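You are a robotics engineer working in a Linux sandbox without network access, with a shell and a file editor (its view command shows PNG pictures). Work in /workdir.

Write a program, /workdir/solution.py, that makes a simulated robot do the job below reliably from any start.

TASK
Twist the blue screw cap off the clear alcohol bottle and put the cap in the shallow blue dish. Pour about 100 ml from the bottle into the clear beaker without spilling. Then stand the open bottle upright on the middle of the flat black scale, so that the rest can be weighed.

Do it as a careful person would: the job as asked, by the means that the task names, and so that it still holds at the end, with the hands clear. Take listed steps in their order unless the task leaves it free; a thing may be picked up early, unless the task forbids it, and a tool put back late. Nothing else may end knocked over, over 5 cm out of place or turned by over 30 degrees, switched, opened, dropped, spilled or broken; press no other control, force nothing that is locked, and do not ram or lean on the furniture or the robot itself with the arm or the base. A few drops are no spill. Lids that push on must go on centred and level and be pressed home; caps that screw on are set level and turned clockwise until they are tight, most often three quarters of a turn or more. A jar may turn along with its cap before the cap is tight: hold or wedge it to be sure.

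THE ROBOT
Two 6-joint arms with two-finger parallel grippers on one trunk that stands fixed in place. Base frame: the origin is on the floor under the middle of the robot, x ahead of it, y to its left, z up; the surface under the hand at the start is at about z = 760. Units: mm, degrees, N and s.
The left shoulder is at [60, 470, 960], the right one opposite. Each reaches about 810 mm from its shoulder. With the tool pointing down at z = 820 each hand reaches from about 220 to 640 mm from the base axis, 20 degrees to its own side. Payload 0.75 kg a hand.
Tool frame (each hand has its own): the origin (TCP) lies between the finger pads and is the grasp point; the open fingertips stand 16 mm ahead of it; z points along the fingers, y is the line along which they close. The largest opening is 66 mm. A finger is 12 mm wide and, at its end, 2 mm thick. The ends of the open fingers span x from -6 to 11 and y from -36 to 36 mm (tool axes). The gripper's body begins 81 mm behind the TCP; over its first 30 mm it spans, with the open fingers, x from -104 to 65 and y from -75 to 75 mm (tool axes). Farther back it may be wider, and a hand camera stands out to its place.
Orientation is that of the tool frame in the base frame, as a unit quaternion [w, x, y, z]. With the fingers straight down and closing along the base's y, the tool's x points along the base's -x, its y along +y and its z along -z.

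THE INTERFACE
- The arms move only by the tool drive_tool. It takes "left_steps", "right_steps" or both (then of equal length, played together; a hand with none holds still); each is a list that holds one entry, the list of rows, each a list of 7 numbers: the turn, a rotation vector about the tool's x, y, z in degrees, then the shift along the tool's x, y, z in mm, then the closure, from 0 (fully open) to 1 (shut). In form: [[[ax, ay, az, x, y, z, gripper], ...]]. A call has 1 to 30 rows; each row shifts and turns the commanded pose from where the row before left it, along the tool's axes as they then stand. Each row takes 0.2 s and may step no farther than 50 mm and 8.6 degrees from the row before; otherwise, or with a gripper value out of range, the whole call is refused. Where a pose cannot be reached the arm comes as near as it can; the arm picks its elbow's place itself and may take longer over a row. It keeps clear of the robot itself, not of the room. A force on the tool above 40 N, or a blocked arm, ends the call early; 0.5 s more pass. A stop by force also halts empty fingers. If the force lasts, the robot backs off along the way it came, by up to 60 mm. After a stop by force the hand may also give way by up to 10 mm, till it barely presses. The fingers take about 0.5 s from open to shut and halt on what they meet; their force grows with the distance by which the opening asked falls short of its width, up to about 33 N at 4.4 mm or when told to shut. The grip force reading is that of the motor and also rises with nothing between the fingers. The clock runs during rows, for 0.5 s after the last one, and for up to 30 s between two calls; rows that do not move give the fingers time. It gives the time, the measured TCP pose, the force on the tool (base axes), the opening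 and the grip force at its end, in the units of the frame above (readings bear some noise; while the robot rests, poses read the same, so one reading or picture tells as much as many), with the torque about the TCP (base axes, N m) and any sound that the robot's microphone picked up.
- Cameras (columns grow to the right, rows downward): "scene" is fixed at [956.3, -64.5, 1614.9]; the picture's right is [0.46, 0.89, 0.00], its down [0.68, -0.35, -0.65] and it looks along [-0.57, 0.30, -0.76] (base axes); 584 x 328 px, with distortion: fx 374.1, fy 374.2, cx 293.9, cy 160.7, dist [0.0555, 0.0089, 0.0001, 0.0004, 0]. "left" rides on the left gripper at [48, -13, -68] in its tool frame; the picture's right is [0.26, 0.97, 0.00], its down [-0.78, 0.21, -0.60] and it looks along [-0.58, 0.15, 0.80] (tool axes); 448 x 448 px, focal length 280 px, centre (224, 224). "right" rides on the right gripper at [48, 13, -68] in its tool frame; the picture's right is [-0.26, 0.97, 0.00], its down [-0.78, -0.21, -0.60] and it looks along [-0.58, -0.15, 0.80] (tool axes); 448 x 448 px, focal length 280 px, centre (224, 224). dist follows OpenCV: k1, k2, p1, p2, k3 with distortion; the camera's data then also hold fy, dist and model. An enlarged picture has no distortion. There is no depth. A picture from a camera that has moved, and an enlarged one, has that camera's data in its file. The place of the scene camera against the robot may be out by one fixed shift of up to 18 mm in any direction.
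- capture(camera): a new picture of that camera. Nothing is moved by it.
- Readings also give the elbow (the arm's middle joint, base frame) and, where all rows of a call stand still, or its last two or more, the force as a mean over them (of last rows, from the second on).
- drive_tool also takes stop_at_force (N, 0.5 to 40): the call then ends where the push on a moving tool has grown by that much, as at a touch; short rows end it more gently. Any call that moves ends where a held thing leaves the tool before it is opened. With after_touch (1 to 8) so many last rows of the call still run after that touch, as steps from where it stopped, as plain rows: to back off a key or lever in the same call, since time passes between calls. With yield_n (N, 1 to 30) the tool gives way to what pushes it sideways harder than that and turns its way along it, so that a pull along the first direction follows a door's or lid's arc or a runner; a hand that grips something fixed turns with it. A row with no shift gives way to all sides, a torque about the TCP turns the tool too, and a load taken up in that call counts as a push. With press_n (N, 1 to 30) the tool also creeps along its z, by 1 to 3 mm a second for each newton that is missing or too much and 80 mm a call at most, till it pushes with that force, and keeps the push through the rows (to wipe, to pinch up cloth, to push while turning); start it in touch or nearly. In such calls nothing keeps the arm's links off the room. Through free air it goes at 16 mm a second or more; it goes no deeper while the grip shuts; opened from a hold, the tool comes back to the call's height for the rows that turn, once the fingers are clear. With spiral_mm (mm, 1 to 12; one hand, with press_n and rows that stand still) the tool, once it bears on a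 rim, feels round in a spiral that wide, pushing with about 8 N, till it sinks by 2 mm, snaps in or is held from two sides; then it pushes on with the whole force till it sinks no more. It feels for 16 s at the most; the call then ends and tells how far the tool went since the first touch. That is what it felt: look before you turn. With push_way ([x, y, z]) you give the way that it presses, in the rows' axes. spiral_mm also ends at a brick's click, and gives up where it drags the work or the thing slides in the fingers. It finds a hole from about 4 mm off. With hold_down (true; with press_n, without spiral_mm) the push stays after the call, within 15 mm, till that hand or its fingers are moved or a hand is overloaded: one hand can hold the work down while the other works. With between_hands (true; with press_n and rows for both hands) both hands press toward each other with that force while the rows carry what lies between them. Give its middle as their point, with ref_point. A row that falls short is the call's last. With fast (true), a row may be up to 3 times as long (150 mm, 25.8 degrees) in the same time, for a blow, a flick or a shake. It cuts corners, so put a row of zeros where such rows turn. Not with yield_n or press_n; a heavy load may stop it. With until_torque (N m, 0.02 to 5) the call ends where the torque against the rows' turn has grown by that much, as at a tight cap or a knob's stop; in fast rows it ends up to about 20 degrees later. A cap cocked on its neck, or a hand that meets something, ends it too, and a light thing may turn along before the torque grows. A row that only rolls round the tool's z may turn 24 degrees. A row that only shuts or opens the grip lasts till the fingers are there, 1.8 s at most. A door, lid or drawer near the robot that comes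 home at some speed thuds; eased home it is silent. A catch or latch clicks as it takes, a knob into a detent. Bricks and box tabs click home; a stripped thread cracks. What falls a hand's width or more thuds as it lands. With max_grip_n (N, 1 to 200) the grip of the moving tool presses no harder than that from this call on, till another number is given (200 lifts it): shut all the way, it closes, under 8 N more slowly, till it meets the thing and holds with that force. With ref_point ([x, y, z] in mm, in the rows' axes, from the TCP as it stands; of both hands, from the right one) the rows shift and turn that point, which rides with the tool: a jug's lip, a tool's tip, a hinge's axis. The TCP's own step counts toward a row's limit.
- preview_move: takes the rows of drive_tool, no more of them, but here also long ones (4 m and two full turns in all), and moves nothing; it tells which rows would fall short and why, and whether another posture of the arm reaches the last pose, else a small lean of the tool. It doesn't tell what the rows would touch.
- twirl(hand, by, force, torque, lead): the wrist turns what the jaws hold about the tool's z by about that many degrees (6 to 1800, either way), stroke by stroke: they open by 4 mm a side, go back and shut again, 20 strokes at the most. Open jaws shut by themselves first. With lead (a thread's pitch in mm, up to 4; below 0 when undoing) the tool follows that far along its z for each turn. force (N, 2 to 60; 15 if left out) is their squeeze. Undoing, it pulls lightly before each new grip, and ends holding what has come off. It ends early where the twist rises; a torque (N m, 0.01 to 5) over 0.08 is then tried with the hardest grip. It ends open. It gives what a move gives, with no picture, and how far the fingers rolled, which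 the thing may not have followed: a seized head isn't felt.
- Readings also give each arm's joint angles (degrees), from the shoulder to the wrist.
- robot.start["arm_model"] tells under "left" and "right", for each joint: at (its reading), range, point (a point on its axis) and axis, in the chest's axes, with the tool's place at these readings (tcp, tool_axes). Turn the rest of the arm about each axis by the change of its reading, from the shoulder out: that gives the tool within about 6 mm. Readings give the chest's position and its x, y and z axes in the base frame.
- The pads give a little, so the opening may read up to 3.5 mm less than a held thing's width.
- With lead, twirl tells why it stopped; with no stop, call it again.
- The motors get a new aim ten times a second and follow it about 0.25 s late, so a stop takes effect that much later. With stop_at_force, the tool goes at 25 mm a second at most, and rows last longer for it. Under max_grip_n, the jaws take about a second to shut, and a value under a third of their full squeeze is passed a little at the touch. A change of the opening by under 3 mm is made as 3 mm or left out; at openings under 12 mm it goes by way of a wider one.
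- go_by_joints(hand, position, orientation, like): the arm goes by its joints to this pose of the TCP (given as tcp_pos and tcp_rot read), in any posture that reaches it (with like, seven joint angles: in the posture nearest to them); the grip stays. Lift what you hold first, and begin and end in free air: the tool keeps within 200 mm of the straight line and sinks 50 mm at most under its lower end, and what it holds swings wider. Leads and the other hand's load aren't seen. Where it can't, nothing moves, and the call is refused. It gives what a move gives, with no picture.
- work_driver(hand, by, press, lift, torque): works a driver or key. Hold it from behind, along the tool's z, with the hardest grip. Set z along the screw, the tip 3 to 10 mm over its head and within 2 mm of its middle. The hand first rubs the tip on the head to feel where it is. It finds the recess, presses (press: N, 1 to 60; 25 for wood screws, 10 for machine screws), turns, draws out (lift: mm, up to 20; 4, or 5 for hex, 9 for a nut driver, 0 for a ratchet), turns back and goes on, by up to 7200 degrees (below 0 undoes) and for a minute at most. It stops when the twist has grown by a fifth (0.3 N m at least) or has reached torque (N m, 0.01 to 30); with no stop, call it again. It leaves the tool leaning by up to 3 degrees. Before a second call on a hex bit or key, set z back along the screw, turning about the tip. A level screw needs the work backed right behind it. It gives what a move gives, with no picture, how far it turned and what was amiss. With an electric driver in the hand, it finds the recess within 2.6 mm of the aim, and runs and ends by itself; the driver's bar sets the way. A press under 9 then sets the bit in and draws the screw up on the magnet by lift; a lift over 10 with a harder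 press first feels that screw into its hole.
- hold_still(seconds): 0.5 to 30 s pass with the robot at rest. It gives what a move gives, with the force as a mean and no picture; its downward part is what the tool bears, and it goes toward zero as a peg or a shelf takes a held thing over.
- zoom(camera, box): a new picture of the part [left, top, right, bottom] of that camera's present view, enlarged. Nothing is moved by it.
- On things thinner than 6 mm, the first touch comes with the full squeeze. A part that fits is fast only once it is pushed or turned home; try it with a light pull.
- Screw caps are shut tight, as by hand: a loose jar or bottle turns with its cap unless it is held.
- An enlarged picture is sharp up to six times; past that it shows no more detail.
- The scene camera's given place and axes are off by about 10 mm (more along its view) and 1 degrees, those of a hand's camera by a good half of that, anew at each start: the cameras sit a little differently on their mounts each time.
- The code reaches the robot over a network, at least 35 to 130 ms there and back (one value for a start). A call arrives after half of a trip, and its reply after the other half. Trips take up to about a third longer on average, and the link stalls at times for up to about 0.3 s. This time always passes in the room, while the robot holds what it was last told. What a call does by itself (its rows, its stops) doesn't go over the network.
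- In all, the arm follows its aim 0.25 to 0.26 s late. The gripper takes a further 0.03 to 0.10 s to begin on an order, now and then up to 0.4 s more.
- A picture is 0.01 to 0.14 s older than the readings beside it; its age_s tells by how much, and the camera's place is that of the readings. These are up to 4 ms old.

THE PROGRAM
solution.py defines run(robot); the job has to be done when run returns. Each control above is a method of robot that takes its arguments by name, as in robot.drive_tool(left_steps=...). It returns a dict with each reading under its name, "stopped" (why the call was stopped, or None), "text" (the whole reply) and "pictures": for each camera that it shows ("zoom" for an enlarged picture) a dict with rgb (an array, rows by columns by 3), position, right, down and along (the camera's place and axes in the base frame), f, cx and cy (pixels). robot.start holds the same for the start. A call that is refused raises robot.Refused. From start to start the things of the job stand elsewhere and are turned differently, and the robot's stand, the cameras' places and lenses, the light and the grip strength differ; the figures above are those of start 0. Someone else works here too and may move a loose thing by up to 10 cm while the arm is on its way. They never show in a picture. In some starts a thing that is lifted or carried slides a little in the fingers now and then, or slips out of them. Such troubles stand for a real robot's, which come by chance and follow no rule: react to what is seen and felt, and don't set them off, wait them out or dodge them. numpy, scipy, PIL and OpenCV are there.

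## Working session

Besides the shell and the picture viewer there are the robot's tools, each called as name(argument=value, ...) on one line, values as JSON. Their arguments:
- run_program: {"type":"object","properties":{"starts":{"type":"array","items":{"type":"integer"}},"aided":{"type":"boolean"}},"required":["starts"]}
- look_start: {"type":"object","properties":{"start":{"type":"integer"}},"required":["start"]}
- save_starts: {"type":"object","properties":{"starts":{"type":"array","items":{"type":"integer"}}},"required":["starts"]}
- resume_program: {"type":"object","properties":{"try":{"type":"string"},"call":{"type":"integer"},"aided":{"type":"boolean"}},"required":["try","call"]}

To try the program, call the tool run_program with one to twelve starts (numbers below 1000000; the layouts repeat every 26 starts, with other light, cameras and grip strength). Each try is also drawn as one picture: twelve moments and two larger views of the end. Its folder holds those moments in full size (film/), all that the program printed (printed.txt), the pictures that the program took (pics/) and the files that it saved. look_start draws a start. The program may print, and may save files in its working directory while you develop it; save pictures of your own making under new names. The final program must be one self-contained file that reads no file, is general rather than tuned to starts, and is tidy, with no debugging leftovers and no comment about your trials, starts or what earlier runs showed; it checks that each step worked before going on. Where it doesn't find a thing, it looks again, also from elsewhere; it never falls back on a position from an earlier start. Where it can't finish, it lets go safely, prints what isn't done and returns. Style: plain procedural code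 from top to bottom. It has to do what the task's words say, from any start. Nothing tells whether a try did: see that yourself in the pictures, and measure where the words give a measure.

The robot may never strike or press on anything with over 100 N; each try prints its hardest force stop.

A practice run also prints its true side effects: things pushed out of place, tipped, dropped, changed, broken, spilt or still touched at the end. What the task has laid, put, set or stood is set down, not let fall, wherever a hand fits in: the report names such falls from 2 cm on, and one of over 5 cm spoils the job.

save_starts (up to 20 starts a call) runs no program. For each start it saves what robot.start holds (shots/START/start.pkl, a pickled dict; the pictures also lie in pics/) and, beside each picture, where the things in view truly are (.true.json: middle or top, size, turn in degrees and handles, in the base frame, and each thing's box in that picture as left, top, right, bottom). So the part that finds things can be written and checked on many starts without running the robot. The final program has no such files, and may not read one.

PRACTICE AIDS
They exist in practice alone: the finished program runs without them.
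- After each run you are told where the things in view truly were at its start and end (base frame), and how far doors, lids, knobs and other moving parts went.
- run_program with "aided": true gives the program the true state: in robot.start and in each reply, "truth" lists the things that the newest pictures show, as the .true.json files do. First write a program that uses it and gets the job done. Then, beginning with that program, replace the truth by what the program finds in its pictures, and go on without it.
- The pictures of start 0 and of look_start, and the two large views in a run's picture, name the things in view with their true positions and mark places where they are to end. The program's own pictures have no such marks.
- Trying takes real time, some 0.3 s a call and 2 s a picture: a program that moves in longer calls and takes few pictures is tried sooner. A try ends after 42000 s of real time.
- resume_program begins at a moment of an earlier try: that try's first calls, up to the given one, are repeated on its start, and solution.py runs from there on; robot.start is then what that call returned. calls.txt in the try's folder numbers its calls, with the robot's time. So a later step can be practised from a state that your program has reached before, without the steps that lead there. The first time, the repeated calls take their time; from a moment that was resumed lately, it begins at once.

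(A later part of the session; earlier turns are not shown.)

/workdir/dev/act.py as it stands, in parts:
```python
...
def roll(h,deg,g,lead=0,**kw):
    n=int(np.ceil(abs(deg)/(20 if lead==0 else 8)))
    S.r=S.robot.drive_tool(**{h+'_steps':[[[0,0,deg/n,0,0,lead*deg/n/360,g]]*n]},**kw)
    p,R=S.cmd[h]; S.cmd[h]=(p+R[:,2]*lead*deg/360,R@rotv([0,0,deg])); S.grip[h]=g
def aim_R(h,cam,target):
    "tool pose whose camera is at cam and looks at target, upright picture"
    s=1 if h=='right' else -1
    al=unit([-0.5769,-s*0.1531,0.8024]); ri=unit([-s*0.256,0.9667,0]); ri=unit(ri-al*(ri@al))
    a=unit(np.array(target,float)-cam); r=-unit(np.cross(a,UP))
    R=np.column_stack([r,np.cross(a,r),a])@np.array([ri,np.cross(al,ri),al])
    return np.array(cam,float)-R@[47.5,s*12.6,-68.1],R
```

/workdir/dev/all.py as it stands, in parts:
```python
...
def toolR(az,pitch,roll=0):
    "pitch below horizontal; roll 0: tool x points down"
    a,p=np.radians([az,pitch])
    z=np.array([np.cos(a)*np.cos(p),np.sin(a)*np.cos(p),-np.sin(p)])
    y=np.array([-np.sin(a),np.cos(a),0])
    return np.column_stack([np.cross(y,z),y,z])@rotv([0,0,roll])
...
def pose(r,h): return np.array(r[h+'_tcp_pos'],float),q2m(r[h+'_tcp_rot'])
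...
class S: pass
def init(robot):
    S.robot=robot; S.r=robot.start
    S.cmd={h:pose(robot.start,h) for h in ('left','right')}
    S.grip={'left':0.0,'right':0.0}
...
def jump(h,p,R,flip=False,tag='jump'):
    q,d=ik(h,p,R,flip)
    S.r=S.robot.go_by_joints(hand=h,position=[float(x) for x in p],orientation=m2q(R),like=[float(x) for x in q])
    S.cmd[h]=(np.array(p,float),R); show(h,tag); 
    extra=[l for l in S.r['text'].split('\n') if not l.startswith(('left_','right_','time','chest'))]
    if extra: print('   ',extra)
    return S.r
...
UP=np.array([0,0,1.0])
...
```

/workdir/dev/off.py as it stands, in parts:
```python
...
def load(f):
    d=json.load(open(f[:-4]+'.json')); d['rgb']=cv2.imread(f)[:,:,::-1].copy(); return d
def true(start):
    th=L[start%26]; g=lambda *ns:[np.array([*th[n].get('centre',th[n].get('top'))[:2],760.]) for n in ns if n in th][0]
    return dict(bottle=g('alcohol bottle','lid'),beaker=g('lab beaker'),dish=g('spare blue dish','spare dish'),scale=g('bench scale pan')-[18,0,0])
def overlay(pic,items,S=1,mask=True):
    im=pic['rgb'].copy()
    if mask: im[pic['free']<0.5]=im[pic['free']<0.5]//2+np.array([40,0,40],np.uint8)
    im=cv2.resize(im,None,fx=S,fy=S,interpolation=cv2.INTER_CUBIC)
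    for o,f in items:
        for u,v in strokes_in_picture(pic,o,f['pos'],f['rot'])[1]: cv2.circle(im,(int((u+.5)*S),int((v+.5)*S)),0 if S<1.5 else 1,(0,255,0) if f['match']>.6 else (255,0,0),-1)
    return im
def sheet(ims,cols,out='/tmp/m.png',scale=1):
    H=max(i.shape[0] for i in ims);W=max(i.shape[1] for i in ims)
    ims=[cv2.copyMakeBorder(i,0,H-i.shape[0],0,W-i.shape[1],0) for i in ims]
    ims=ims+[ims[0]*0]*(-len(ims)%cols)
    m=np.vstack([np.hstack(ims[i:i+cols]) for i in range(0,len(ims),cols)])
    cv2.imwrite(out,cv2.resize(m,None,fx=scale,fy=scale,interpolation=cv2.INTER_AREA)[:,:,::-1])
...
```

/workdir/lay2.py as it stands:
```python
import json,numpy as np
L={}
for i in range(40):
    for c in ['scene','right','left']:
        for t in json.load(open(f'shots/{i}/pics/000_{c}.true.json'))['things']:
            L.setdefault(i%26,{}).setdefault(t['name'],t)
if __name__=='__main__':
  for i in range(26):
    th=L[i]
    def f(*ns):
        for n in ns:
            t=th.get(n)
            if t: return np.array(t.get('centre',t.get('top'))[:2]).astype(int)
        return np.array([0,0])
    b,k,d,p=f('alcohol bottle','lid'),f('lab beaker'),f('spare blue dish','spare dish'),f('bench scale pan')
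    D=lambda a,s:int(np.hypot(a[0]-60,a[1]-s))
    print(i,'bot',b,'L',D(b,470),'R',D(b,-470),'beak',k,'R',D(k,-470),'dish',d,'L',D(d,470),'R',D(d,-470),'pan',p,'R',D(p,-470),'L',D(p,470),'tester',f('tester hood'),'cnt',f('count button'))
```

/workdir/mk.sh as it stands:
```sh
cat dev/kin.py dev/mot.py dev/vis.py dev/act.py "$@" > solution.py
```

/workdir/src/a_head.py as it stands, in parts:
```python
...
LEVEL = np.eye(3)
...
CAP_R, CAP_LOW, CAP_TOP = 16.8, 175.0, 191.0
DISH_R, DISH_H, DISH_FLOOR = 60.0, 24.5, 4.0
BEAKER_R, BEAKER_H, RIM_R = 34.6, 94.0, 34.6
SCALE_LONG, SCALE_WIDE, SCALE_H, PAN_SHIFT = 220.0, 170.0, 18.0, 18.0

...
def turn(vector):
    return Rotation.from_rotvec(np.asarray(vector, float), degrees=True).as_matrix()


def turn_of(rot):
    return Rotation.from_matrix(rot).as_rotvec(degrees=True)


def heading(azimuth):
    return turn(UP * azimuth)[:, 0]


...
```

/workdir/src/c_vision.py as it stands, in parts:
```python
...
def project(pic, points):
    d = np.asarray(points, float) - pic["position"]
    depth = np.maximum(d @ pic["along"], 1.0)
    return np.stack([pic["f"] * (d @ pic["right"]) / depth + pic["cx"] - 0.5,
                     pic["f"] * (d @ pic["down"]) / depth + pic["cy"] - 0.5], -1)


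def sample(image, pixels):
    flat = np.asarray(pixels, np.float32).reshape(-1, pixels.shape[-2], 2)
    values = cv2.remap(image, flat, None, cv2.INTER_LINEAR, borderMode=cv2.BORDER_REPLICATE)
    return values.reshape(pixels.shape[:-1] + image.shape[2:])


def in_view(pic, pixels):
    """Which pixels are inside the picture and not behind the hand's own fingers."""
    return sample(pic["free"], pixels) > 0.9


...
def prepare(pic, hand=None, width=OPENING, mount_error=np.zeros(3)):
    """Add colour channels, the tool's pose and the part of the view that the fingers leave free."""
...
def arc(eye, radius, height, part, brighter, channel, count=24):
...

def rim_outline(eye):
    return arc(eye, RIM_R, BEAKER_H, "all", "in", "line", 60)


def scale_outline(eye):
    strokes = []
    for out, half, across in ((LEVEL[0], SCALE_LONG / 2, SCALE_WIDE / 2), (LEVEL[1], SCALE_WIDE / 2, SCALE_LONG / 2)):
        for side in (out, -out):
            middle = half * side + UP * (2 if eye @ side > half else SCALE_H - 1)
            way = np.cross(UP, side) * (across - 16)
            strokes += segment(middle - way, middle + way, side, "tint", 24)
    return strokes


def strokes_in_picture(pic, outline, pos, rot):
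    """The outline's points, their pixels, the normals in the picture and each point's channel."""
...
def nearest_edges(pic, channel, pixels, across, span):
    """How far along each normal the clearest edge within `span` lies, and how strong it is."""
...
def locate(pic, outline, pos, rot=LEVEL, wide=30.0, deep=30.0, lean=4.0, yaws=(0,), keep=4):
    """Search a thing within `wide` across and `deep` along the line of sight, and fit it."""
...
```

View /tmp/m.png

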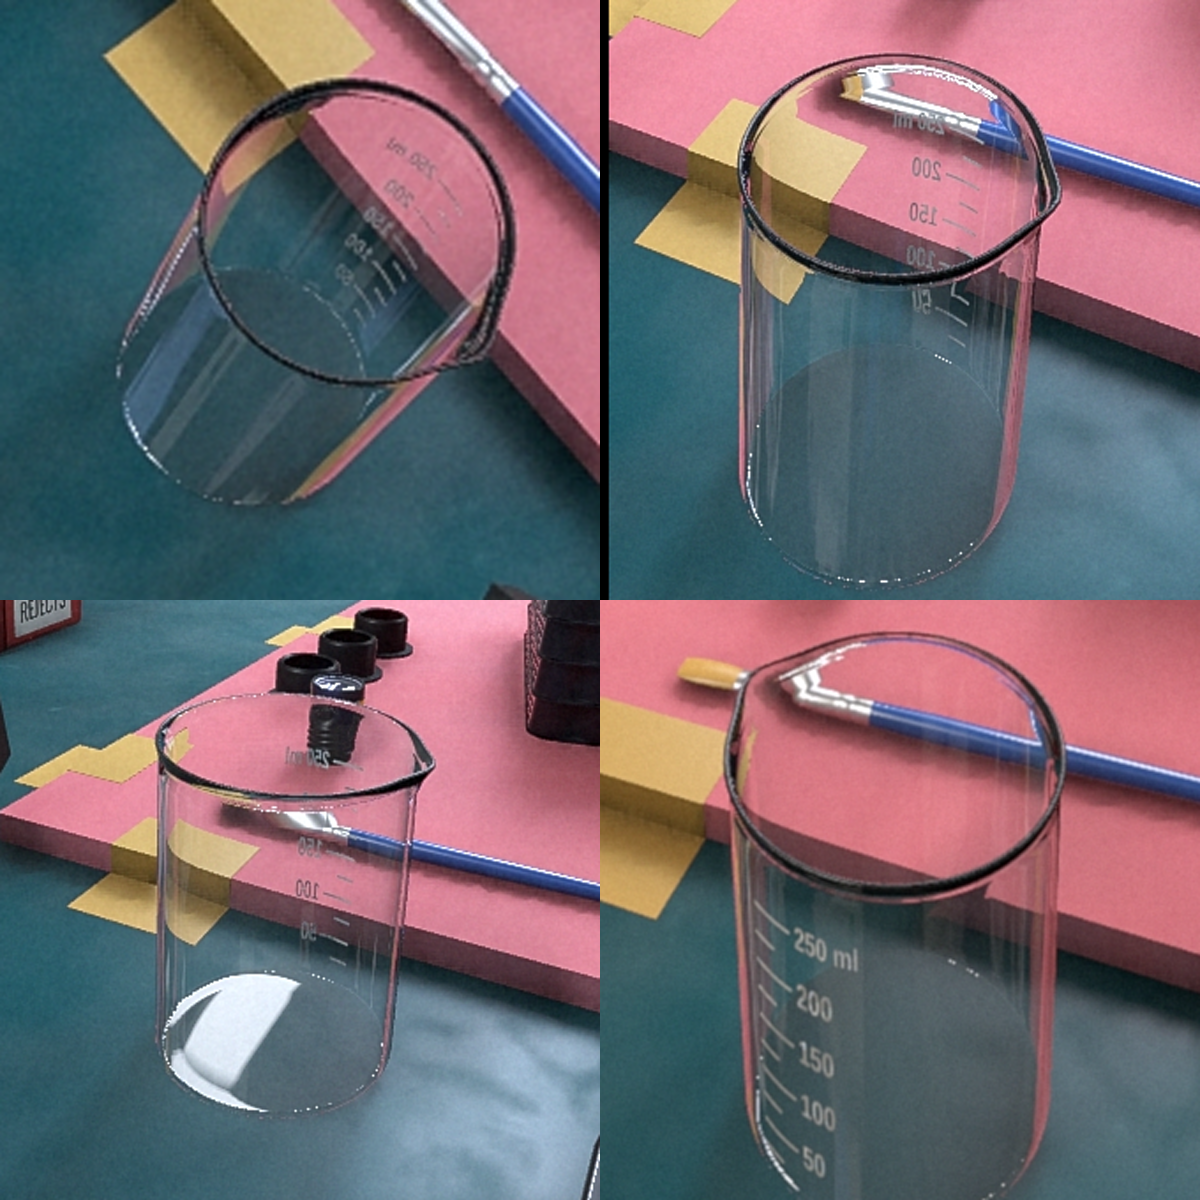

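```bash
cd /workdir; cat > /tmp/t3.py <<'E'
exec(open('/workdir/dev/off.py').read())
import pickle
def edges_of(pic,o,c):
    pts,px,ac,chs=strokes_in_picture(pic,o,c['pos'],c['rot']); sh,stg=np.zeros((2,len(pts)))
    for ch in set(chs):
        m=chs==ch; sh[m],stg[m]=nearest_edges(pic,ch,px[m],ac[m],2.5)
    ok=in_view(pic,px)&(stg>2.5)&(abs(sh)<1.5)
    return pts[ok],(px+sh[:,None]*ac)[ok],ac[ok]
obs=[];cams=[]
for d in sorted(glob.glob('runs/019_start*')):
    st=int(d.split('start')[1]); T=true(st); fs=sorted(glob.glob(d+'/pics/*.png'))[3:]
    pic=prepare(load(fs[1]),'left',0); c=locate(pic,finger_outline,*pic['tool'],25,18,0.01); err=pic['tool'][1].T@(pic['tool'][0]-c['pos'])
    for i in (2,4):
        ps=[prepare(load(f),'left',66,err) for f in fs[i:i+2]]; mine=[]
        for pic in ps:
          for n,o in (('bottle',bottle_outline),('dish',dish_outline),('beaker',rim_outline),('scale',scale_outline)):
            if not in_view(pic,project(pic,(T[n]+[0,0,{'bottle':150,'beaker':94}.get(n,20)])[None]))[0]: continue
            c=locate(pic,o,T[n],LEVEL,35,25)
            if c['match']>0.65 and np.linalg.norm(c['pos']-T[n])<70: mine.append((len(cams),pic,n,T[n],*edges_of(pic,o,c)))
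        if len({m[2] for m in mine}-{'beaker'})>=2: obs+=mine; cams.append((st,i,ps))
print(len(cams),len(obs))
def world(x,k,X): 
    v=x[6+6*k:12+6*k]; c=np.array([450,50,800.]); return (X-c)@turn(v[3:]).T+c+v[:3]
def res(x):
    out=[]
    for k,pic,n,p,pts,e,ac in obs:
        s={'bottle':[1,1,1],'dish':[x[0]/DISH_R]*2+[1],'beaker':[x[1]/RIM_R]*2+[1],'scale':[x[2]/SCALE_LONG,x[3]/SCALE_WIDE,1]}[n]
        X=pts*s+p+{'beaker':UP*x[4],'dish':UP*x[5]}.get(n,0)
        out.append(((project(pic,world(x,k,X))-e)*ac).sum(1))
    return np.concatenate(out)
x=np.r_[60,34.6,220,170,0,0,np.zeros(6*len(cams))]
x=least_squares(res,x,loss='soft_l1',f_scale=1,max_nfev=25).x; s=least_squares(res,x,loss='cauchy',f_scale=.5,max_nfev=25); x=s.x
print(x[:6],np.median(abs(s.fun)))
for k,(st,i,ps) in enumerate(cams): print(st,i,x[6+6*k:12+6*k],end=' | ')
# unwrap rim
rows=[]
for k,(st,i,ps) in enumerate(cams):
    if i!=2: continue
    yaw=L[st%26]['lab beaker']['yaw']; a=np.radians(np.arange(0,360,.5)+yaw); r=np.arange(28,42,.2)
    X=true(st)['beaker']+np.stack(np.broadcast_arrays(r[:,None]*np.cos(a),r[:,None]*np.sin(a),94+x[4]),-1)
    im=sample(ps[1]['rgb'],project(ps[1],world(x,k,X))).copy(); im[[10,35,60],::6]=255; rows.append(im)
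sheet(rows,2)
E
python3 /tmp/t3.py
```

```text
20 91
[ 61.5  34.5 220.5 162.4  -3.   -3.3] 0.28506947917678005
52 2 [-26.5  -3.5   3.2  -1.2   5.2   1.9] | 52 4 [-7.3 15.  -3.7  0.9  2.   3.1] | 54 2 [14.8 17.2 -0.3  2.8 -3.4 -2.6] | 54 4 [14.1 -6.1  7.3  1.1 -4.3 -2.4] | 56 2 [-3.5  8.4 -1.7  0.2  1.5  0.2] | 56 4 [-3.3 10.2 -2.4  1.   1.1 -0.1] | 58 2 [-7.4 17.7 -7.8  2.   1.6 -0.3] | 58 4 [-9.5 24.2 -9.5  3.2  1.7 -0.1] | 60 2 [ 3.1  5.6  0.4  1.6 -0.3  1.3] | 60 4 [14.3 12.1  6.1  1.7 -2.6  1.2] | 64 2 [-1.2  1.8  5.5 -0.3  0.6 -0.2] | 64 4 [ 2.8  1.5  3.9  0.  -0.4  0.1] | 65 4 [-3.2 -5.5  7.8 -1.8  0.4  0.8] | 66 2 [10.5 16.3 -6.1  2.6 -1.7 -1. ] | 69 2 [-2.2 16.8 -3.7  1.9 -0.1 -1.7] | 69 4 [-8.   3.7 -0.3  1.1  0.7 -2.4] | 71 2 [-9.4 -7.4 10.6 -2.5  0.9 -0.7] | 71 4 [-18.4 -13.6   6.9  -2.5   2.   -1.2] | 75 2 [  9.1 -11.2   6.   -1.4  -2.1   0.3] | 75 4 [ 12.2 -10.7   7.1  -1.   -2.1   0.8] | 
```

View /tmp/m.png

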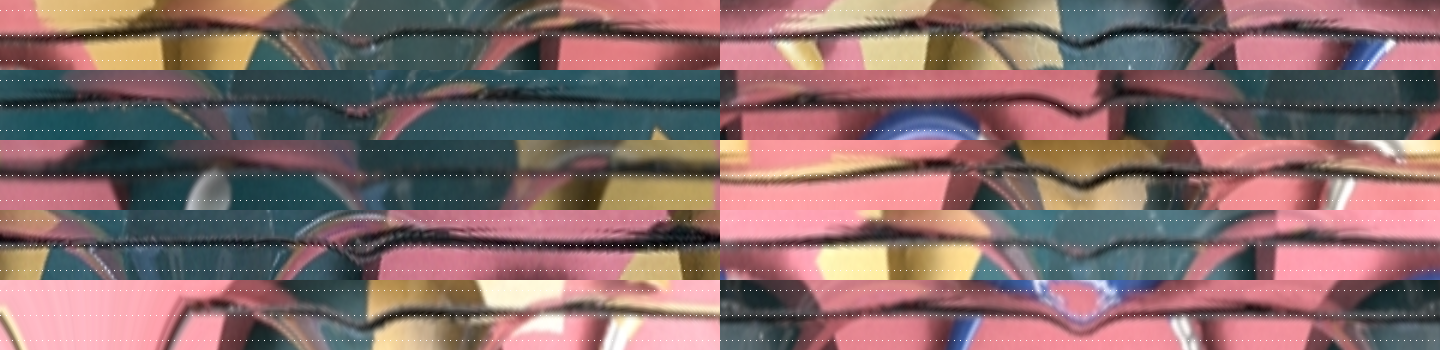

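```bash
cd /workdir; python3 - <<'E'
s=open('src/c_vision.py').read()
s=s.replace('''def rim_outline(eye):
    return arc(eye, RIM_R, BEAKER_H, "all", "in", "line", 60)
''','''def rim_outline(eye):
    angle = np.linspace(-np.pi, np.pi, 72, endpoint=False)
    out = np.stack([np.cos(angle), np.sin(angle), 0 * angle], 1)
    points = out * (RIM_R + SPOUT * np.maximum(1 - np.abs(angle) / 0.42, 0))[:, None] + BEAKER_H * UP
    return [(points, np.roll(points, -1, 0) - np.roll(points, 1, 0), out, "line")]
''')
s=s.replace("(2 if eye @ side > half else SCALE_H - 1)","(SCALE_FOOT if eye @ side > half else SCALE_H - 1)")
open('src/c_vision.py','w').write(s)
s=open('src/a_head.py').read()
s=s.replace("BEAKER_R, BEAKER_H, RIM_R = 34.6, 94.0, 34.6","BEAKER_R, BEAKER_H, RIM_R, SPOUT = 34.6, 94.0, 34.2, 3.8").replace("SCALE_H, PAN_SHIFT = 220.0, 170.0, 18.0, 18.0","SCALE_H, SCALE_FOOT, PAN_SHIFT = 220.0, 166.0, 18.0, 6.0, 18.0").replace("60.0, 24.5","61.0, 24.0")
open('src/a_head.py','w').write(s)
s=open('dev/off.py').read()
s=s.replace("beaker=g('lab beaker')","byaw=th['lab beaker']['yaw']+180,beaker=g('lab beaker')+2*heading(th['lab beaker']['yaw'])")
open('dev/off.py','w').write(s)
s=open('/tmp/t3.py').read()
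s=s.replace("c=locate(pic,o,T[n],LEVEL,35,25)","c=locate(pic,o,T[n],turn(UP*T['byaw']) if n=='beaker' else LEVEL,35,25)")
s=s.replace("*edges_of(pic,o,c)))","*edges_of(pic,o,c),turn(UP*T['byaw']) if n=='beaker' else LEVEL))").replace("pts,e,ac in obs","pts,e,ac,R in obs").replace("X=pts*s+p+{'beaker':UP*x[4],'dish':UP*x[5]}.get(n,0)","X=(pts*s)@R.T+p+{'beaker':UP*x[4],'dish':UP*x[5],'scale':UP*np.where(pts[:,2:]<10,x[-1],x[-2])}.get(n,0)").replace("np.zeros(6*len(cams))","np.zeros(6*len(cams)+2)").replace("print(x[:6],","print(x[:6],x[-2:],")
s=s.replace("for k,(st,i,ps) in enumerate(cams): print","#").replace("yaw=L[st%26]['lab beaker']['yaw']","yaw=true(st)['byaw']+180")
open('/tmp/t3.py','w').write(s)
E
python3 /tmp/t3.py; python3 -c "
from lay2 import L
print(L[0]['bench scale'],L[0]['spare blue dish'])"
```

```text
20 96
[ 61.5  34.5 218.9 178.8  -3.9  -3.1] [ 2.4 15.3] 0.28833832444796936
{'name': 'bench scale', 'centre': [374.0, -70.0, 769.0], 'size': [170.0, 220.0, 18.0], 'yaw': -90.0, 'tilt': 0, 'foot_top_z': [760.0, 778.0], 'box': [155, 179, 241, 267]} {'name': 'spare blue dish', 'centre': [569.0, 20.0, 772.0], 'size': [123.0, 120.0, 25.0], 'yaw': -90.0, 'tilt': 0, 'foot_top_z': [760.0, 785.0], 'box': [232, 241, 286, 292]}
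```

```bash
cd /workdir; sed -i 's/220.0, 166.0, 18.0, 6.0, 18.0/220.0, 170.0, 18.0, 4.0, 18.0/' src/a_head.py; cat > /tmp/t4.py <<'E'
exec(open('/workdir/dev/off.py').read())
import pickle
ims=[]
for d in sorted(glob.glob('runs/019_start*/data.pkl')):
    st=int(d.split('start')[1][:2]); T=true(st); D=pickle.load(open(d,'rb'))[1]
    pic=prepare(D['calL'],'left',0); c=locate(pic,finger_outline,*pic['tool'],25,18,0.01); err=pic['tool'][1].T@(pic['tool'][0]-c['pos'])
    pic=prepare(D['P'],'left',66,err); t=time.time()
    c=locate(pic,scale_outline,T['scale']+[30,40,0],LEVEL,120,30,yaws=range(-90,90,6)); print(st,c['pos']-T['scale'],round(c['match'],2),turn_of(c['rot']),round(time.time()-t,1))
    ims.append(overlay(pic,[(scale_outline,c)],2,False)[100:600,150:750])
sheet(ims,4,scale=.66)
E
python3 /tmp/t4.py
```

```text
52 [-5.5 -2.2  4.9] 0.96 [-5.1  5.4  1.8] 1.0
56 [-1.2  1.7 -1.4] 0.68 [-4.1  2.7 -1.7] 1.2
58 [-14.2  22.8  10.4] 0.79 [ 2.8  1.9 -0.6] 1.0
60 [ 6.6 -3.9 -5.8] 0.75 [-4.4 -1.   1.1] 1.0
66 [  9.3   3.6 -10. ] 0.97 [ 4.5 -3.1 -1.9] 1.0
69 [-6.5  3.1 -7.9] 0.84 [ 0.9 -0.1 -2. ] 0.9
72 [ -8.4 -11.7  13.5] 0.71 [-0.7  0.9  2.9] 1.0
75 [  0.5 -12.3  18.9] 0.77 [-3.1 -0.8  0.4] 1.1
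```

View /tmp/m.png

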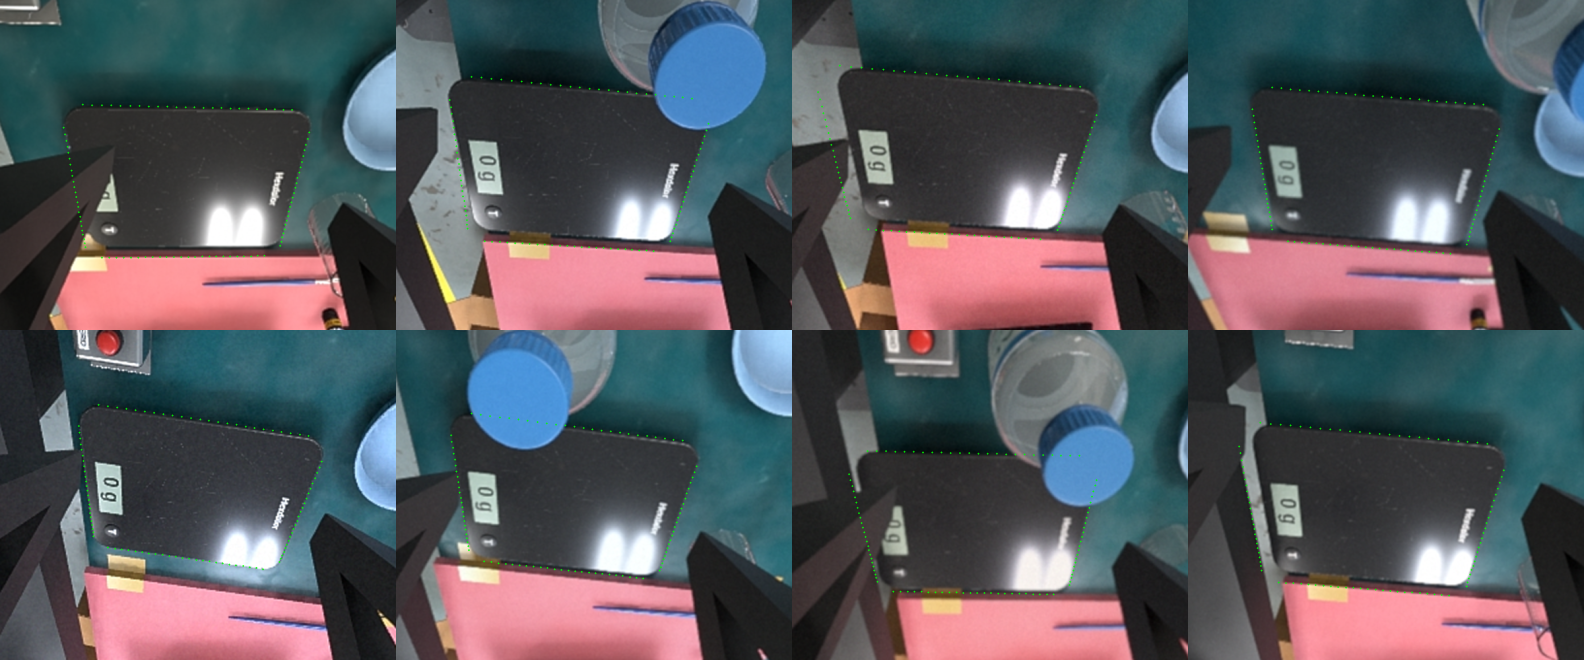

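```bash
cd /workdir; cat > /tmp/t5.py <<'E'
exec(open('/workdir/dev/off.py').read())
import pickle
SCALE_FOOT=16
ims=[]
for st in (66,60):
    T=true(st); D=pickle.load(open(f'runs/019_start{st}/data.pkl','rb'))[1]
    pic=prepare(D['P'],'left',0)
    c=locate(pic,scale_outline,T['scale'],LEVEL,30,30); print(c['match'],c['pos']-T['scale'],turn_of(c['rot']))
    X=np.stack(np.meshgrid(np.arange(-120,120,.4),np.arange(-100,100,.4),18.),-1)[:,:,0]
    im=sample(pic['rgb'],project(pic,X@c['rot'].T+c['pos'])).copy(); im[::25,::25]=(255,0,0); im[250,::5]=im[::5,300]=(0,255,0); ims.append(im)
sheet(ims,2)
E
python3 /tmp/t5.py
```

```text
0.9895833333333334 [ 11.4   9.7 -14.7] [ 2.  -3.  -2.1]
0.7291666666666666 [ 1.9  4.8 -1.4] [-6.  -0.8  1. ]
```

View /tmp/m.png

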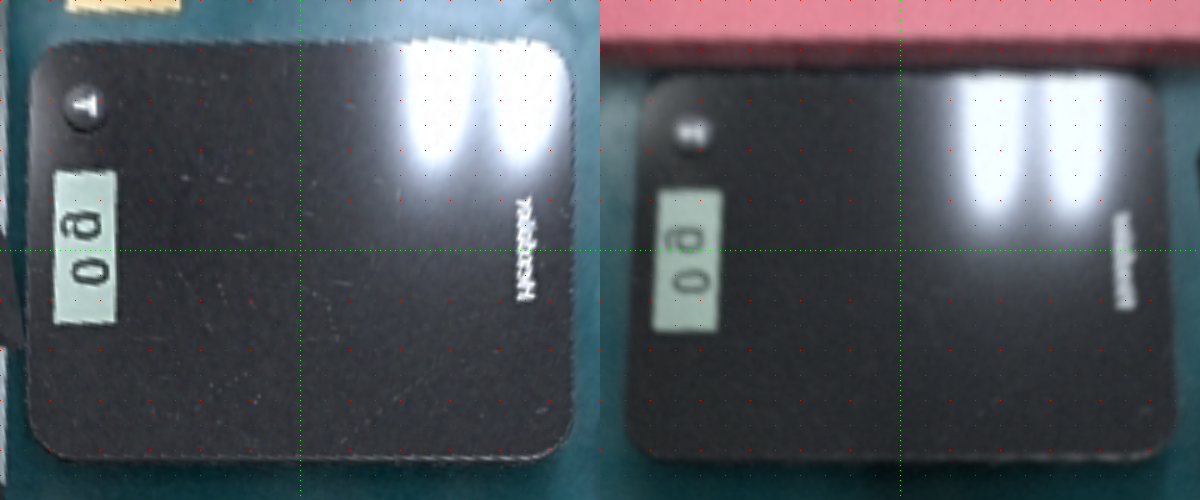

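```bash
cd /workdir; python3 -c "
from lay2 import L
for n,t in L[0].items(): print(n,t.get('centre',t.get('top')),t.get('size'),t.get('foot_top_z'))" | grep -v -i 'lens barrel\|tray'
cat > dev/e11.py <<'E'
import io,contextlib
def run(robot):
  with contextlib.redirect_stdout(io.StringIO()):
    init(robot); D={}
    jump('left',[480,300,1200],toolR(-20,20))
    P,R=aim_R('right',np.array([420,-120,1180.]),np.array([380,330,1330.])); jump('right',P,R)
    for roll_ in (0,90):
        jump('left',[480,300,1200],toolR(0,0,roll_))
        r=robot.capture(camera='right'); D[roll_]=(r['pictures']['right'],pose(S.r,'left'))
        u,v=project(r['pictures']['right'],np.array([370,300,1200.])); D[roll_]=(robot.zoom(camera='right',box=[int(u-110),max(0,int(v-110)),int(u+110),max(0,int(v-110))+220])['pictures']['zoom'],pose(S.r,'left'))
    pickle.dump(D,open('data.pkl','wb'))
E
sh mk.sh dev/e11.py
```

```text
alcohol bottle [525.0, 174.0, 854.0] [68.0, 68.0, 188.0] [760.0, 948.0]
spare dish [569.0, 20.0, 764.0] [78.0, 78.0] None
lab beaker [549.0, -118.0, 807.0] [75.0, 71.0, 95.0] [760.0, 855.0]
bench scale pan [392.0, -70.0, 778.0] [146.0, 140.0] None
bench scale tare button [288.0, -125.0, 779.0] None None
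bench scale [374.0, -70.0, 769.0] [170.0, 220.0, 18.0] [760.0, 778.0]
zero button [253.0, 108.0, 808.0] None None
count button [253.0, 148.0, 810.0] None None
lid [525.0, 174.0, 943.0] [34.0, 34.0, 16.0] [935.0, 951.0]
lens cleaning brush [500.0, -225.0, 776.0] [210.0, 9.0, 8.0] [772.0, 780.0]
spare blue dish [569.0, 20.0, 772.0] [123.0, 120.0, 25.0] [760.0, 785.0]
grease pump [701.0, -80.0, 938.0] None None
tester power switch [430.0, 400.0, 825.0] None None
test button [430.0, 285.0, 828.0] None None
tester hood [536.0, 340.0, 862.0] None None
alcohol pump [704.0, 80.0, 918.0] None None
```

run_program(starts=[64], aided=true)

```text
start 64: the program ran to its end; ended at 10 s after 8 calls; force stops 0; side effects: none; picture: runs/020_start64/film.png
truly, at the start (base frame, mm): alcohol bottle middle [405.0, 62.0, 854.0], turned 135.0 degrees; spare dish top [596.0, -80.0, 764.0], turned -90.0 degrees; lab beaker middle [576.0, -218.0, 807.0], turned -90.0 degrees; bench scale pan top [419.0, -170.0, 778.0], turned -90.0 degrees; lid middle [405.0, 62.0, 943.0], turned 135.0 degrees; count button middle [253.0, 48.0, 810.0], slid to -0.0 (shut 0.0, open 6.0); zero button middle [253.0, 8.0, 808.0], slid to -0.0 (shut 0.0, open 4.0); test button middle [430.0, 185.0, 828.0], slid to -0.0 (shut 0.0, open 4.0); tester power switch middle [430.0, 300.0, 825.0], turned to 0.0 degrees (shut 0.0, open 24.0); bench scale tare button middle [315.0, -225.0, 779.0], slid to -0.0 (shut 0.0, open 2.0); tester hood middle [536.0, 240.0, 862.0], turned to -0.0 degrees (shut 0.0, open 100.0); bench scale middle [401.0, -170.0, 769.0], turned -90.0 degrees; lens cleaning brush middle [500.0, -325.0, 776.0], turned 2.0 degrees; greased lens barrel middle [442.0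, -520.0, 872.0], turned -136.0 degrees
truly, at the end (base frame, mm): alcohol bottle middle [405.0, 62.0, 854.0], turned 135.0 degrees; spare dish top [596.0, -80.0, 764.0], turned -90.0 degrees; lab beaker middle [576.0, -218.0, 807.0], turned -90.0 degrees; bench scale pan top [419.0, -170.0, 778.0], turned -90.0 degrees; lid middle [405.0, 62.0, 943.0], turned 135.0 degrees; tester hood middle [536.0, 240.0, 862.0], turned to -0.0 degrees (shut 0.0, open 100.0); tester power switch middle [430.0, 300.0, 825.0], turned to 0.0 degrees (shut 0.0, open 24.0); test button middle [430.0, 185.0, 828.0], slid to -0.0 (shut 0.0, open 4.0); alcohol pump middle [704.0, -20.0, 918.0], slid to -0.0 (shut 0.0, open 13.0); grease pump middle [701.0, -180.0, 938.0], slid to -0.0 (shut 0.0, open 13.0); zero button middle [253.0, 8.0, 808.0], slid to -0.0 (shut 0.0, open 4.0); count button middle [253.0, 48.0, 810.0], slid to -0.0 (shut 0.0, open 6.0)
truly, parts that move: count button slides from 0 (shut) to 6 (open) mm: -0 at the start, -0 to -0 on the way, -0 at the end; zero button slides from 0 (shut) to 4 (open) mm: -0 at the start, -0 to -0 on the way, -0 at the end; test button slides from 0 (shut) to 4 (open) mm: -0 at the start, -0 to -0 on the way, -0 at the end; tester power switch turns from 0 (shut) to 24 (open) degrees: 0 at the start, 0 to 0 on the way, 0 at the end; bench scale tare button slides from 0 (shut) to 2 (open) mm: -0 at the start, -0 to -0 on the way, -0 at the end; tester hood turns from 0 (shut) to 100 (open) degrees: -0 at the start, -0 to -0 on the way, -0 at the end; alcohol pump slides from 0 (shut) to 13 (open) mm: -0 at the start, -0 to -0 on the way, -0 at the end; grease pump slides from 0 (shut) to 13 (open) mm: -0 at the start, -0 to -0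 on the way, -0 at the end
```

```bash
cd /workdir; cat > /tmp/t6.py <<'E'
exec(open('/workdir/dev/off.py').read())
import pickle
D=pickle.load(open(glob.glob('runs/020*/data.pkl')[0],'rb')); ims=[]
for k,(pic,(p,R)) in D.items():
    pic=prepare(pic); g=np.stack(np.meshgrid(np.arange(-280,40,.4),np.arange(-130,130,.4)),-1)
    X=p+g[...,:1]*R[:,2]+g[...,1:]*R[:,0 if k==0 else 1]
    im=(255*(sample(pic['rgb'],project(pic,X))/255.)**.5).astype(np.uint8); im[25::50,::50]=(255,0,0); im[325,::5]=im[::5,700]=(0,255,0); ims.append(im)
sheet(ims,2)
E
python3 /tmp/t6.py
```

```text
(no output)
```

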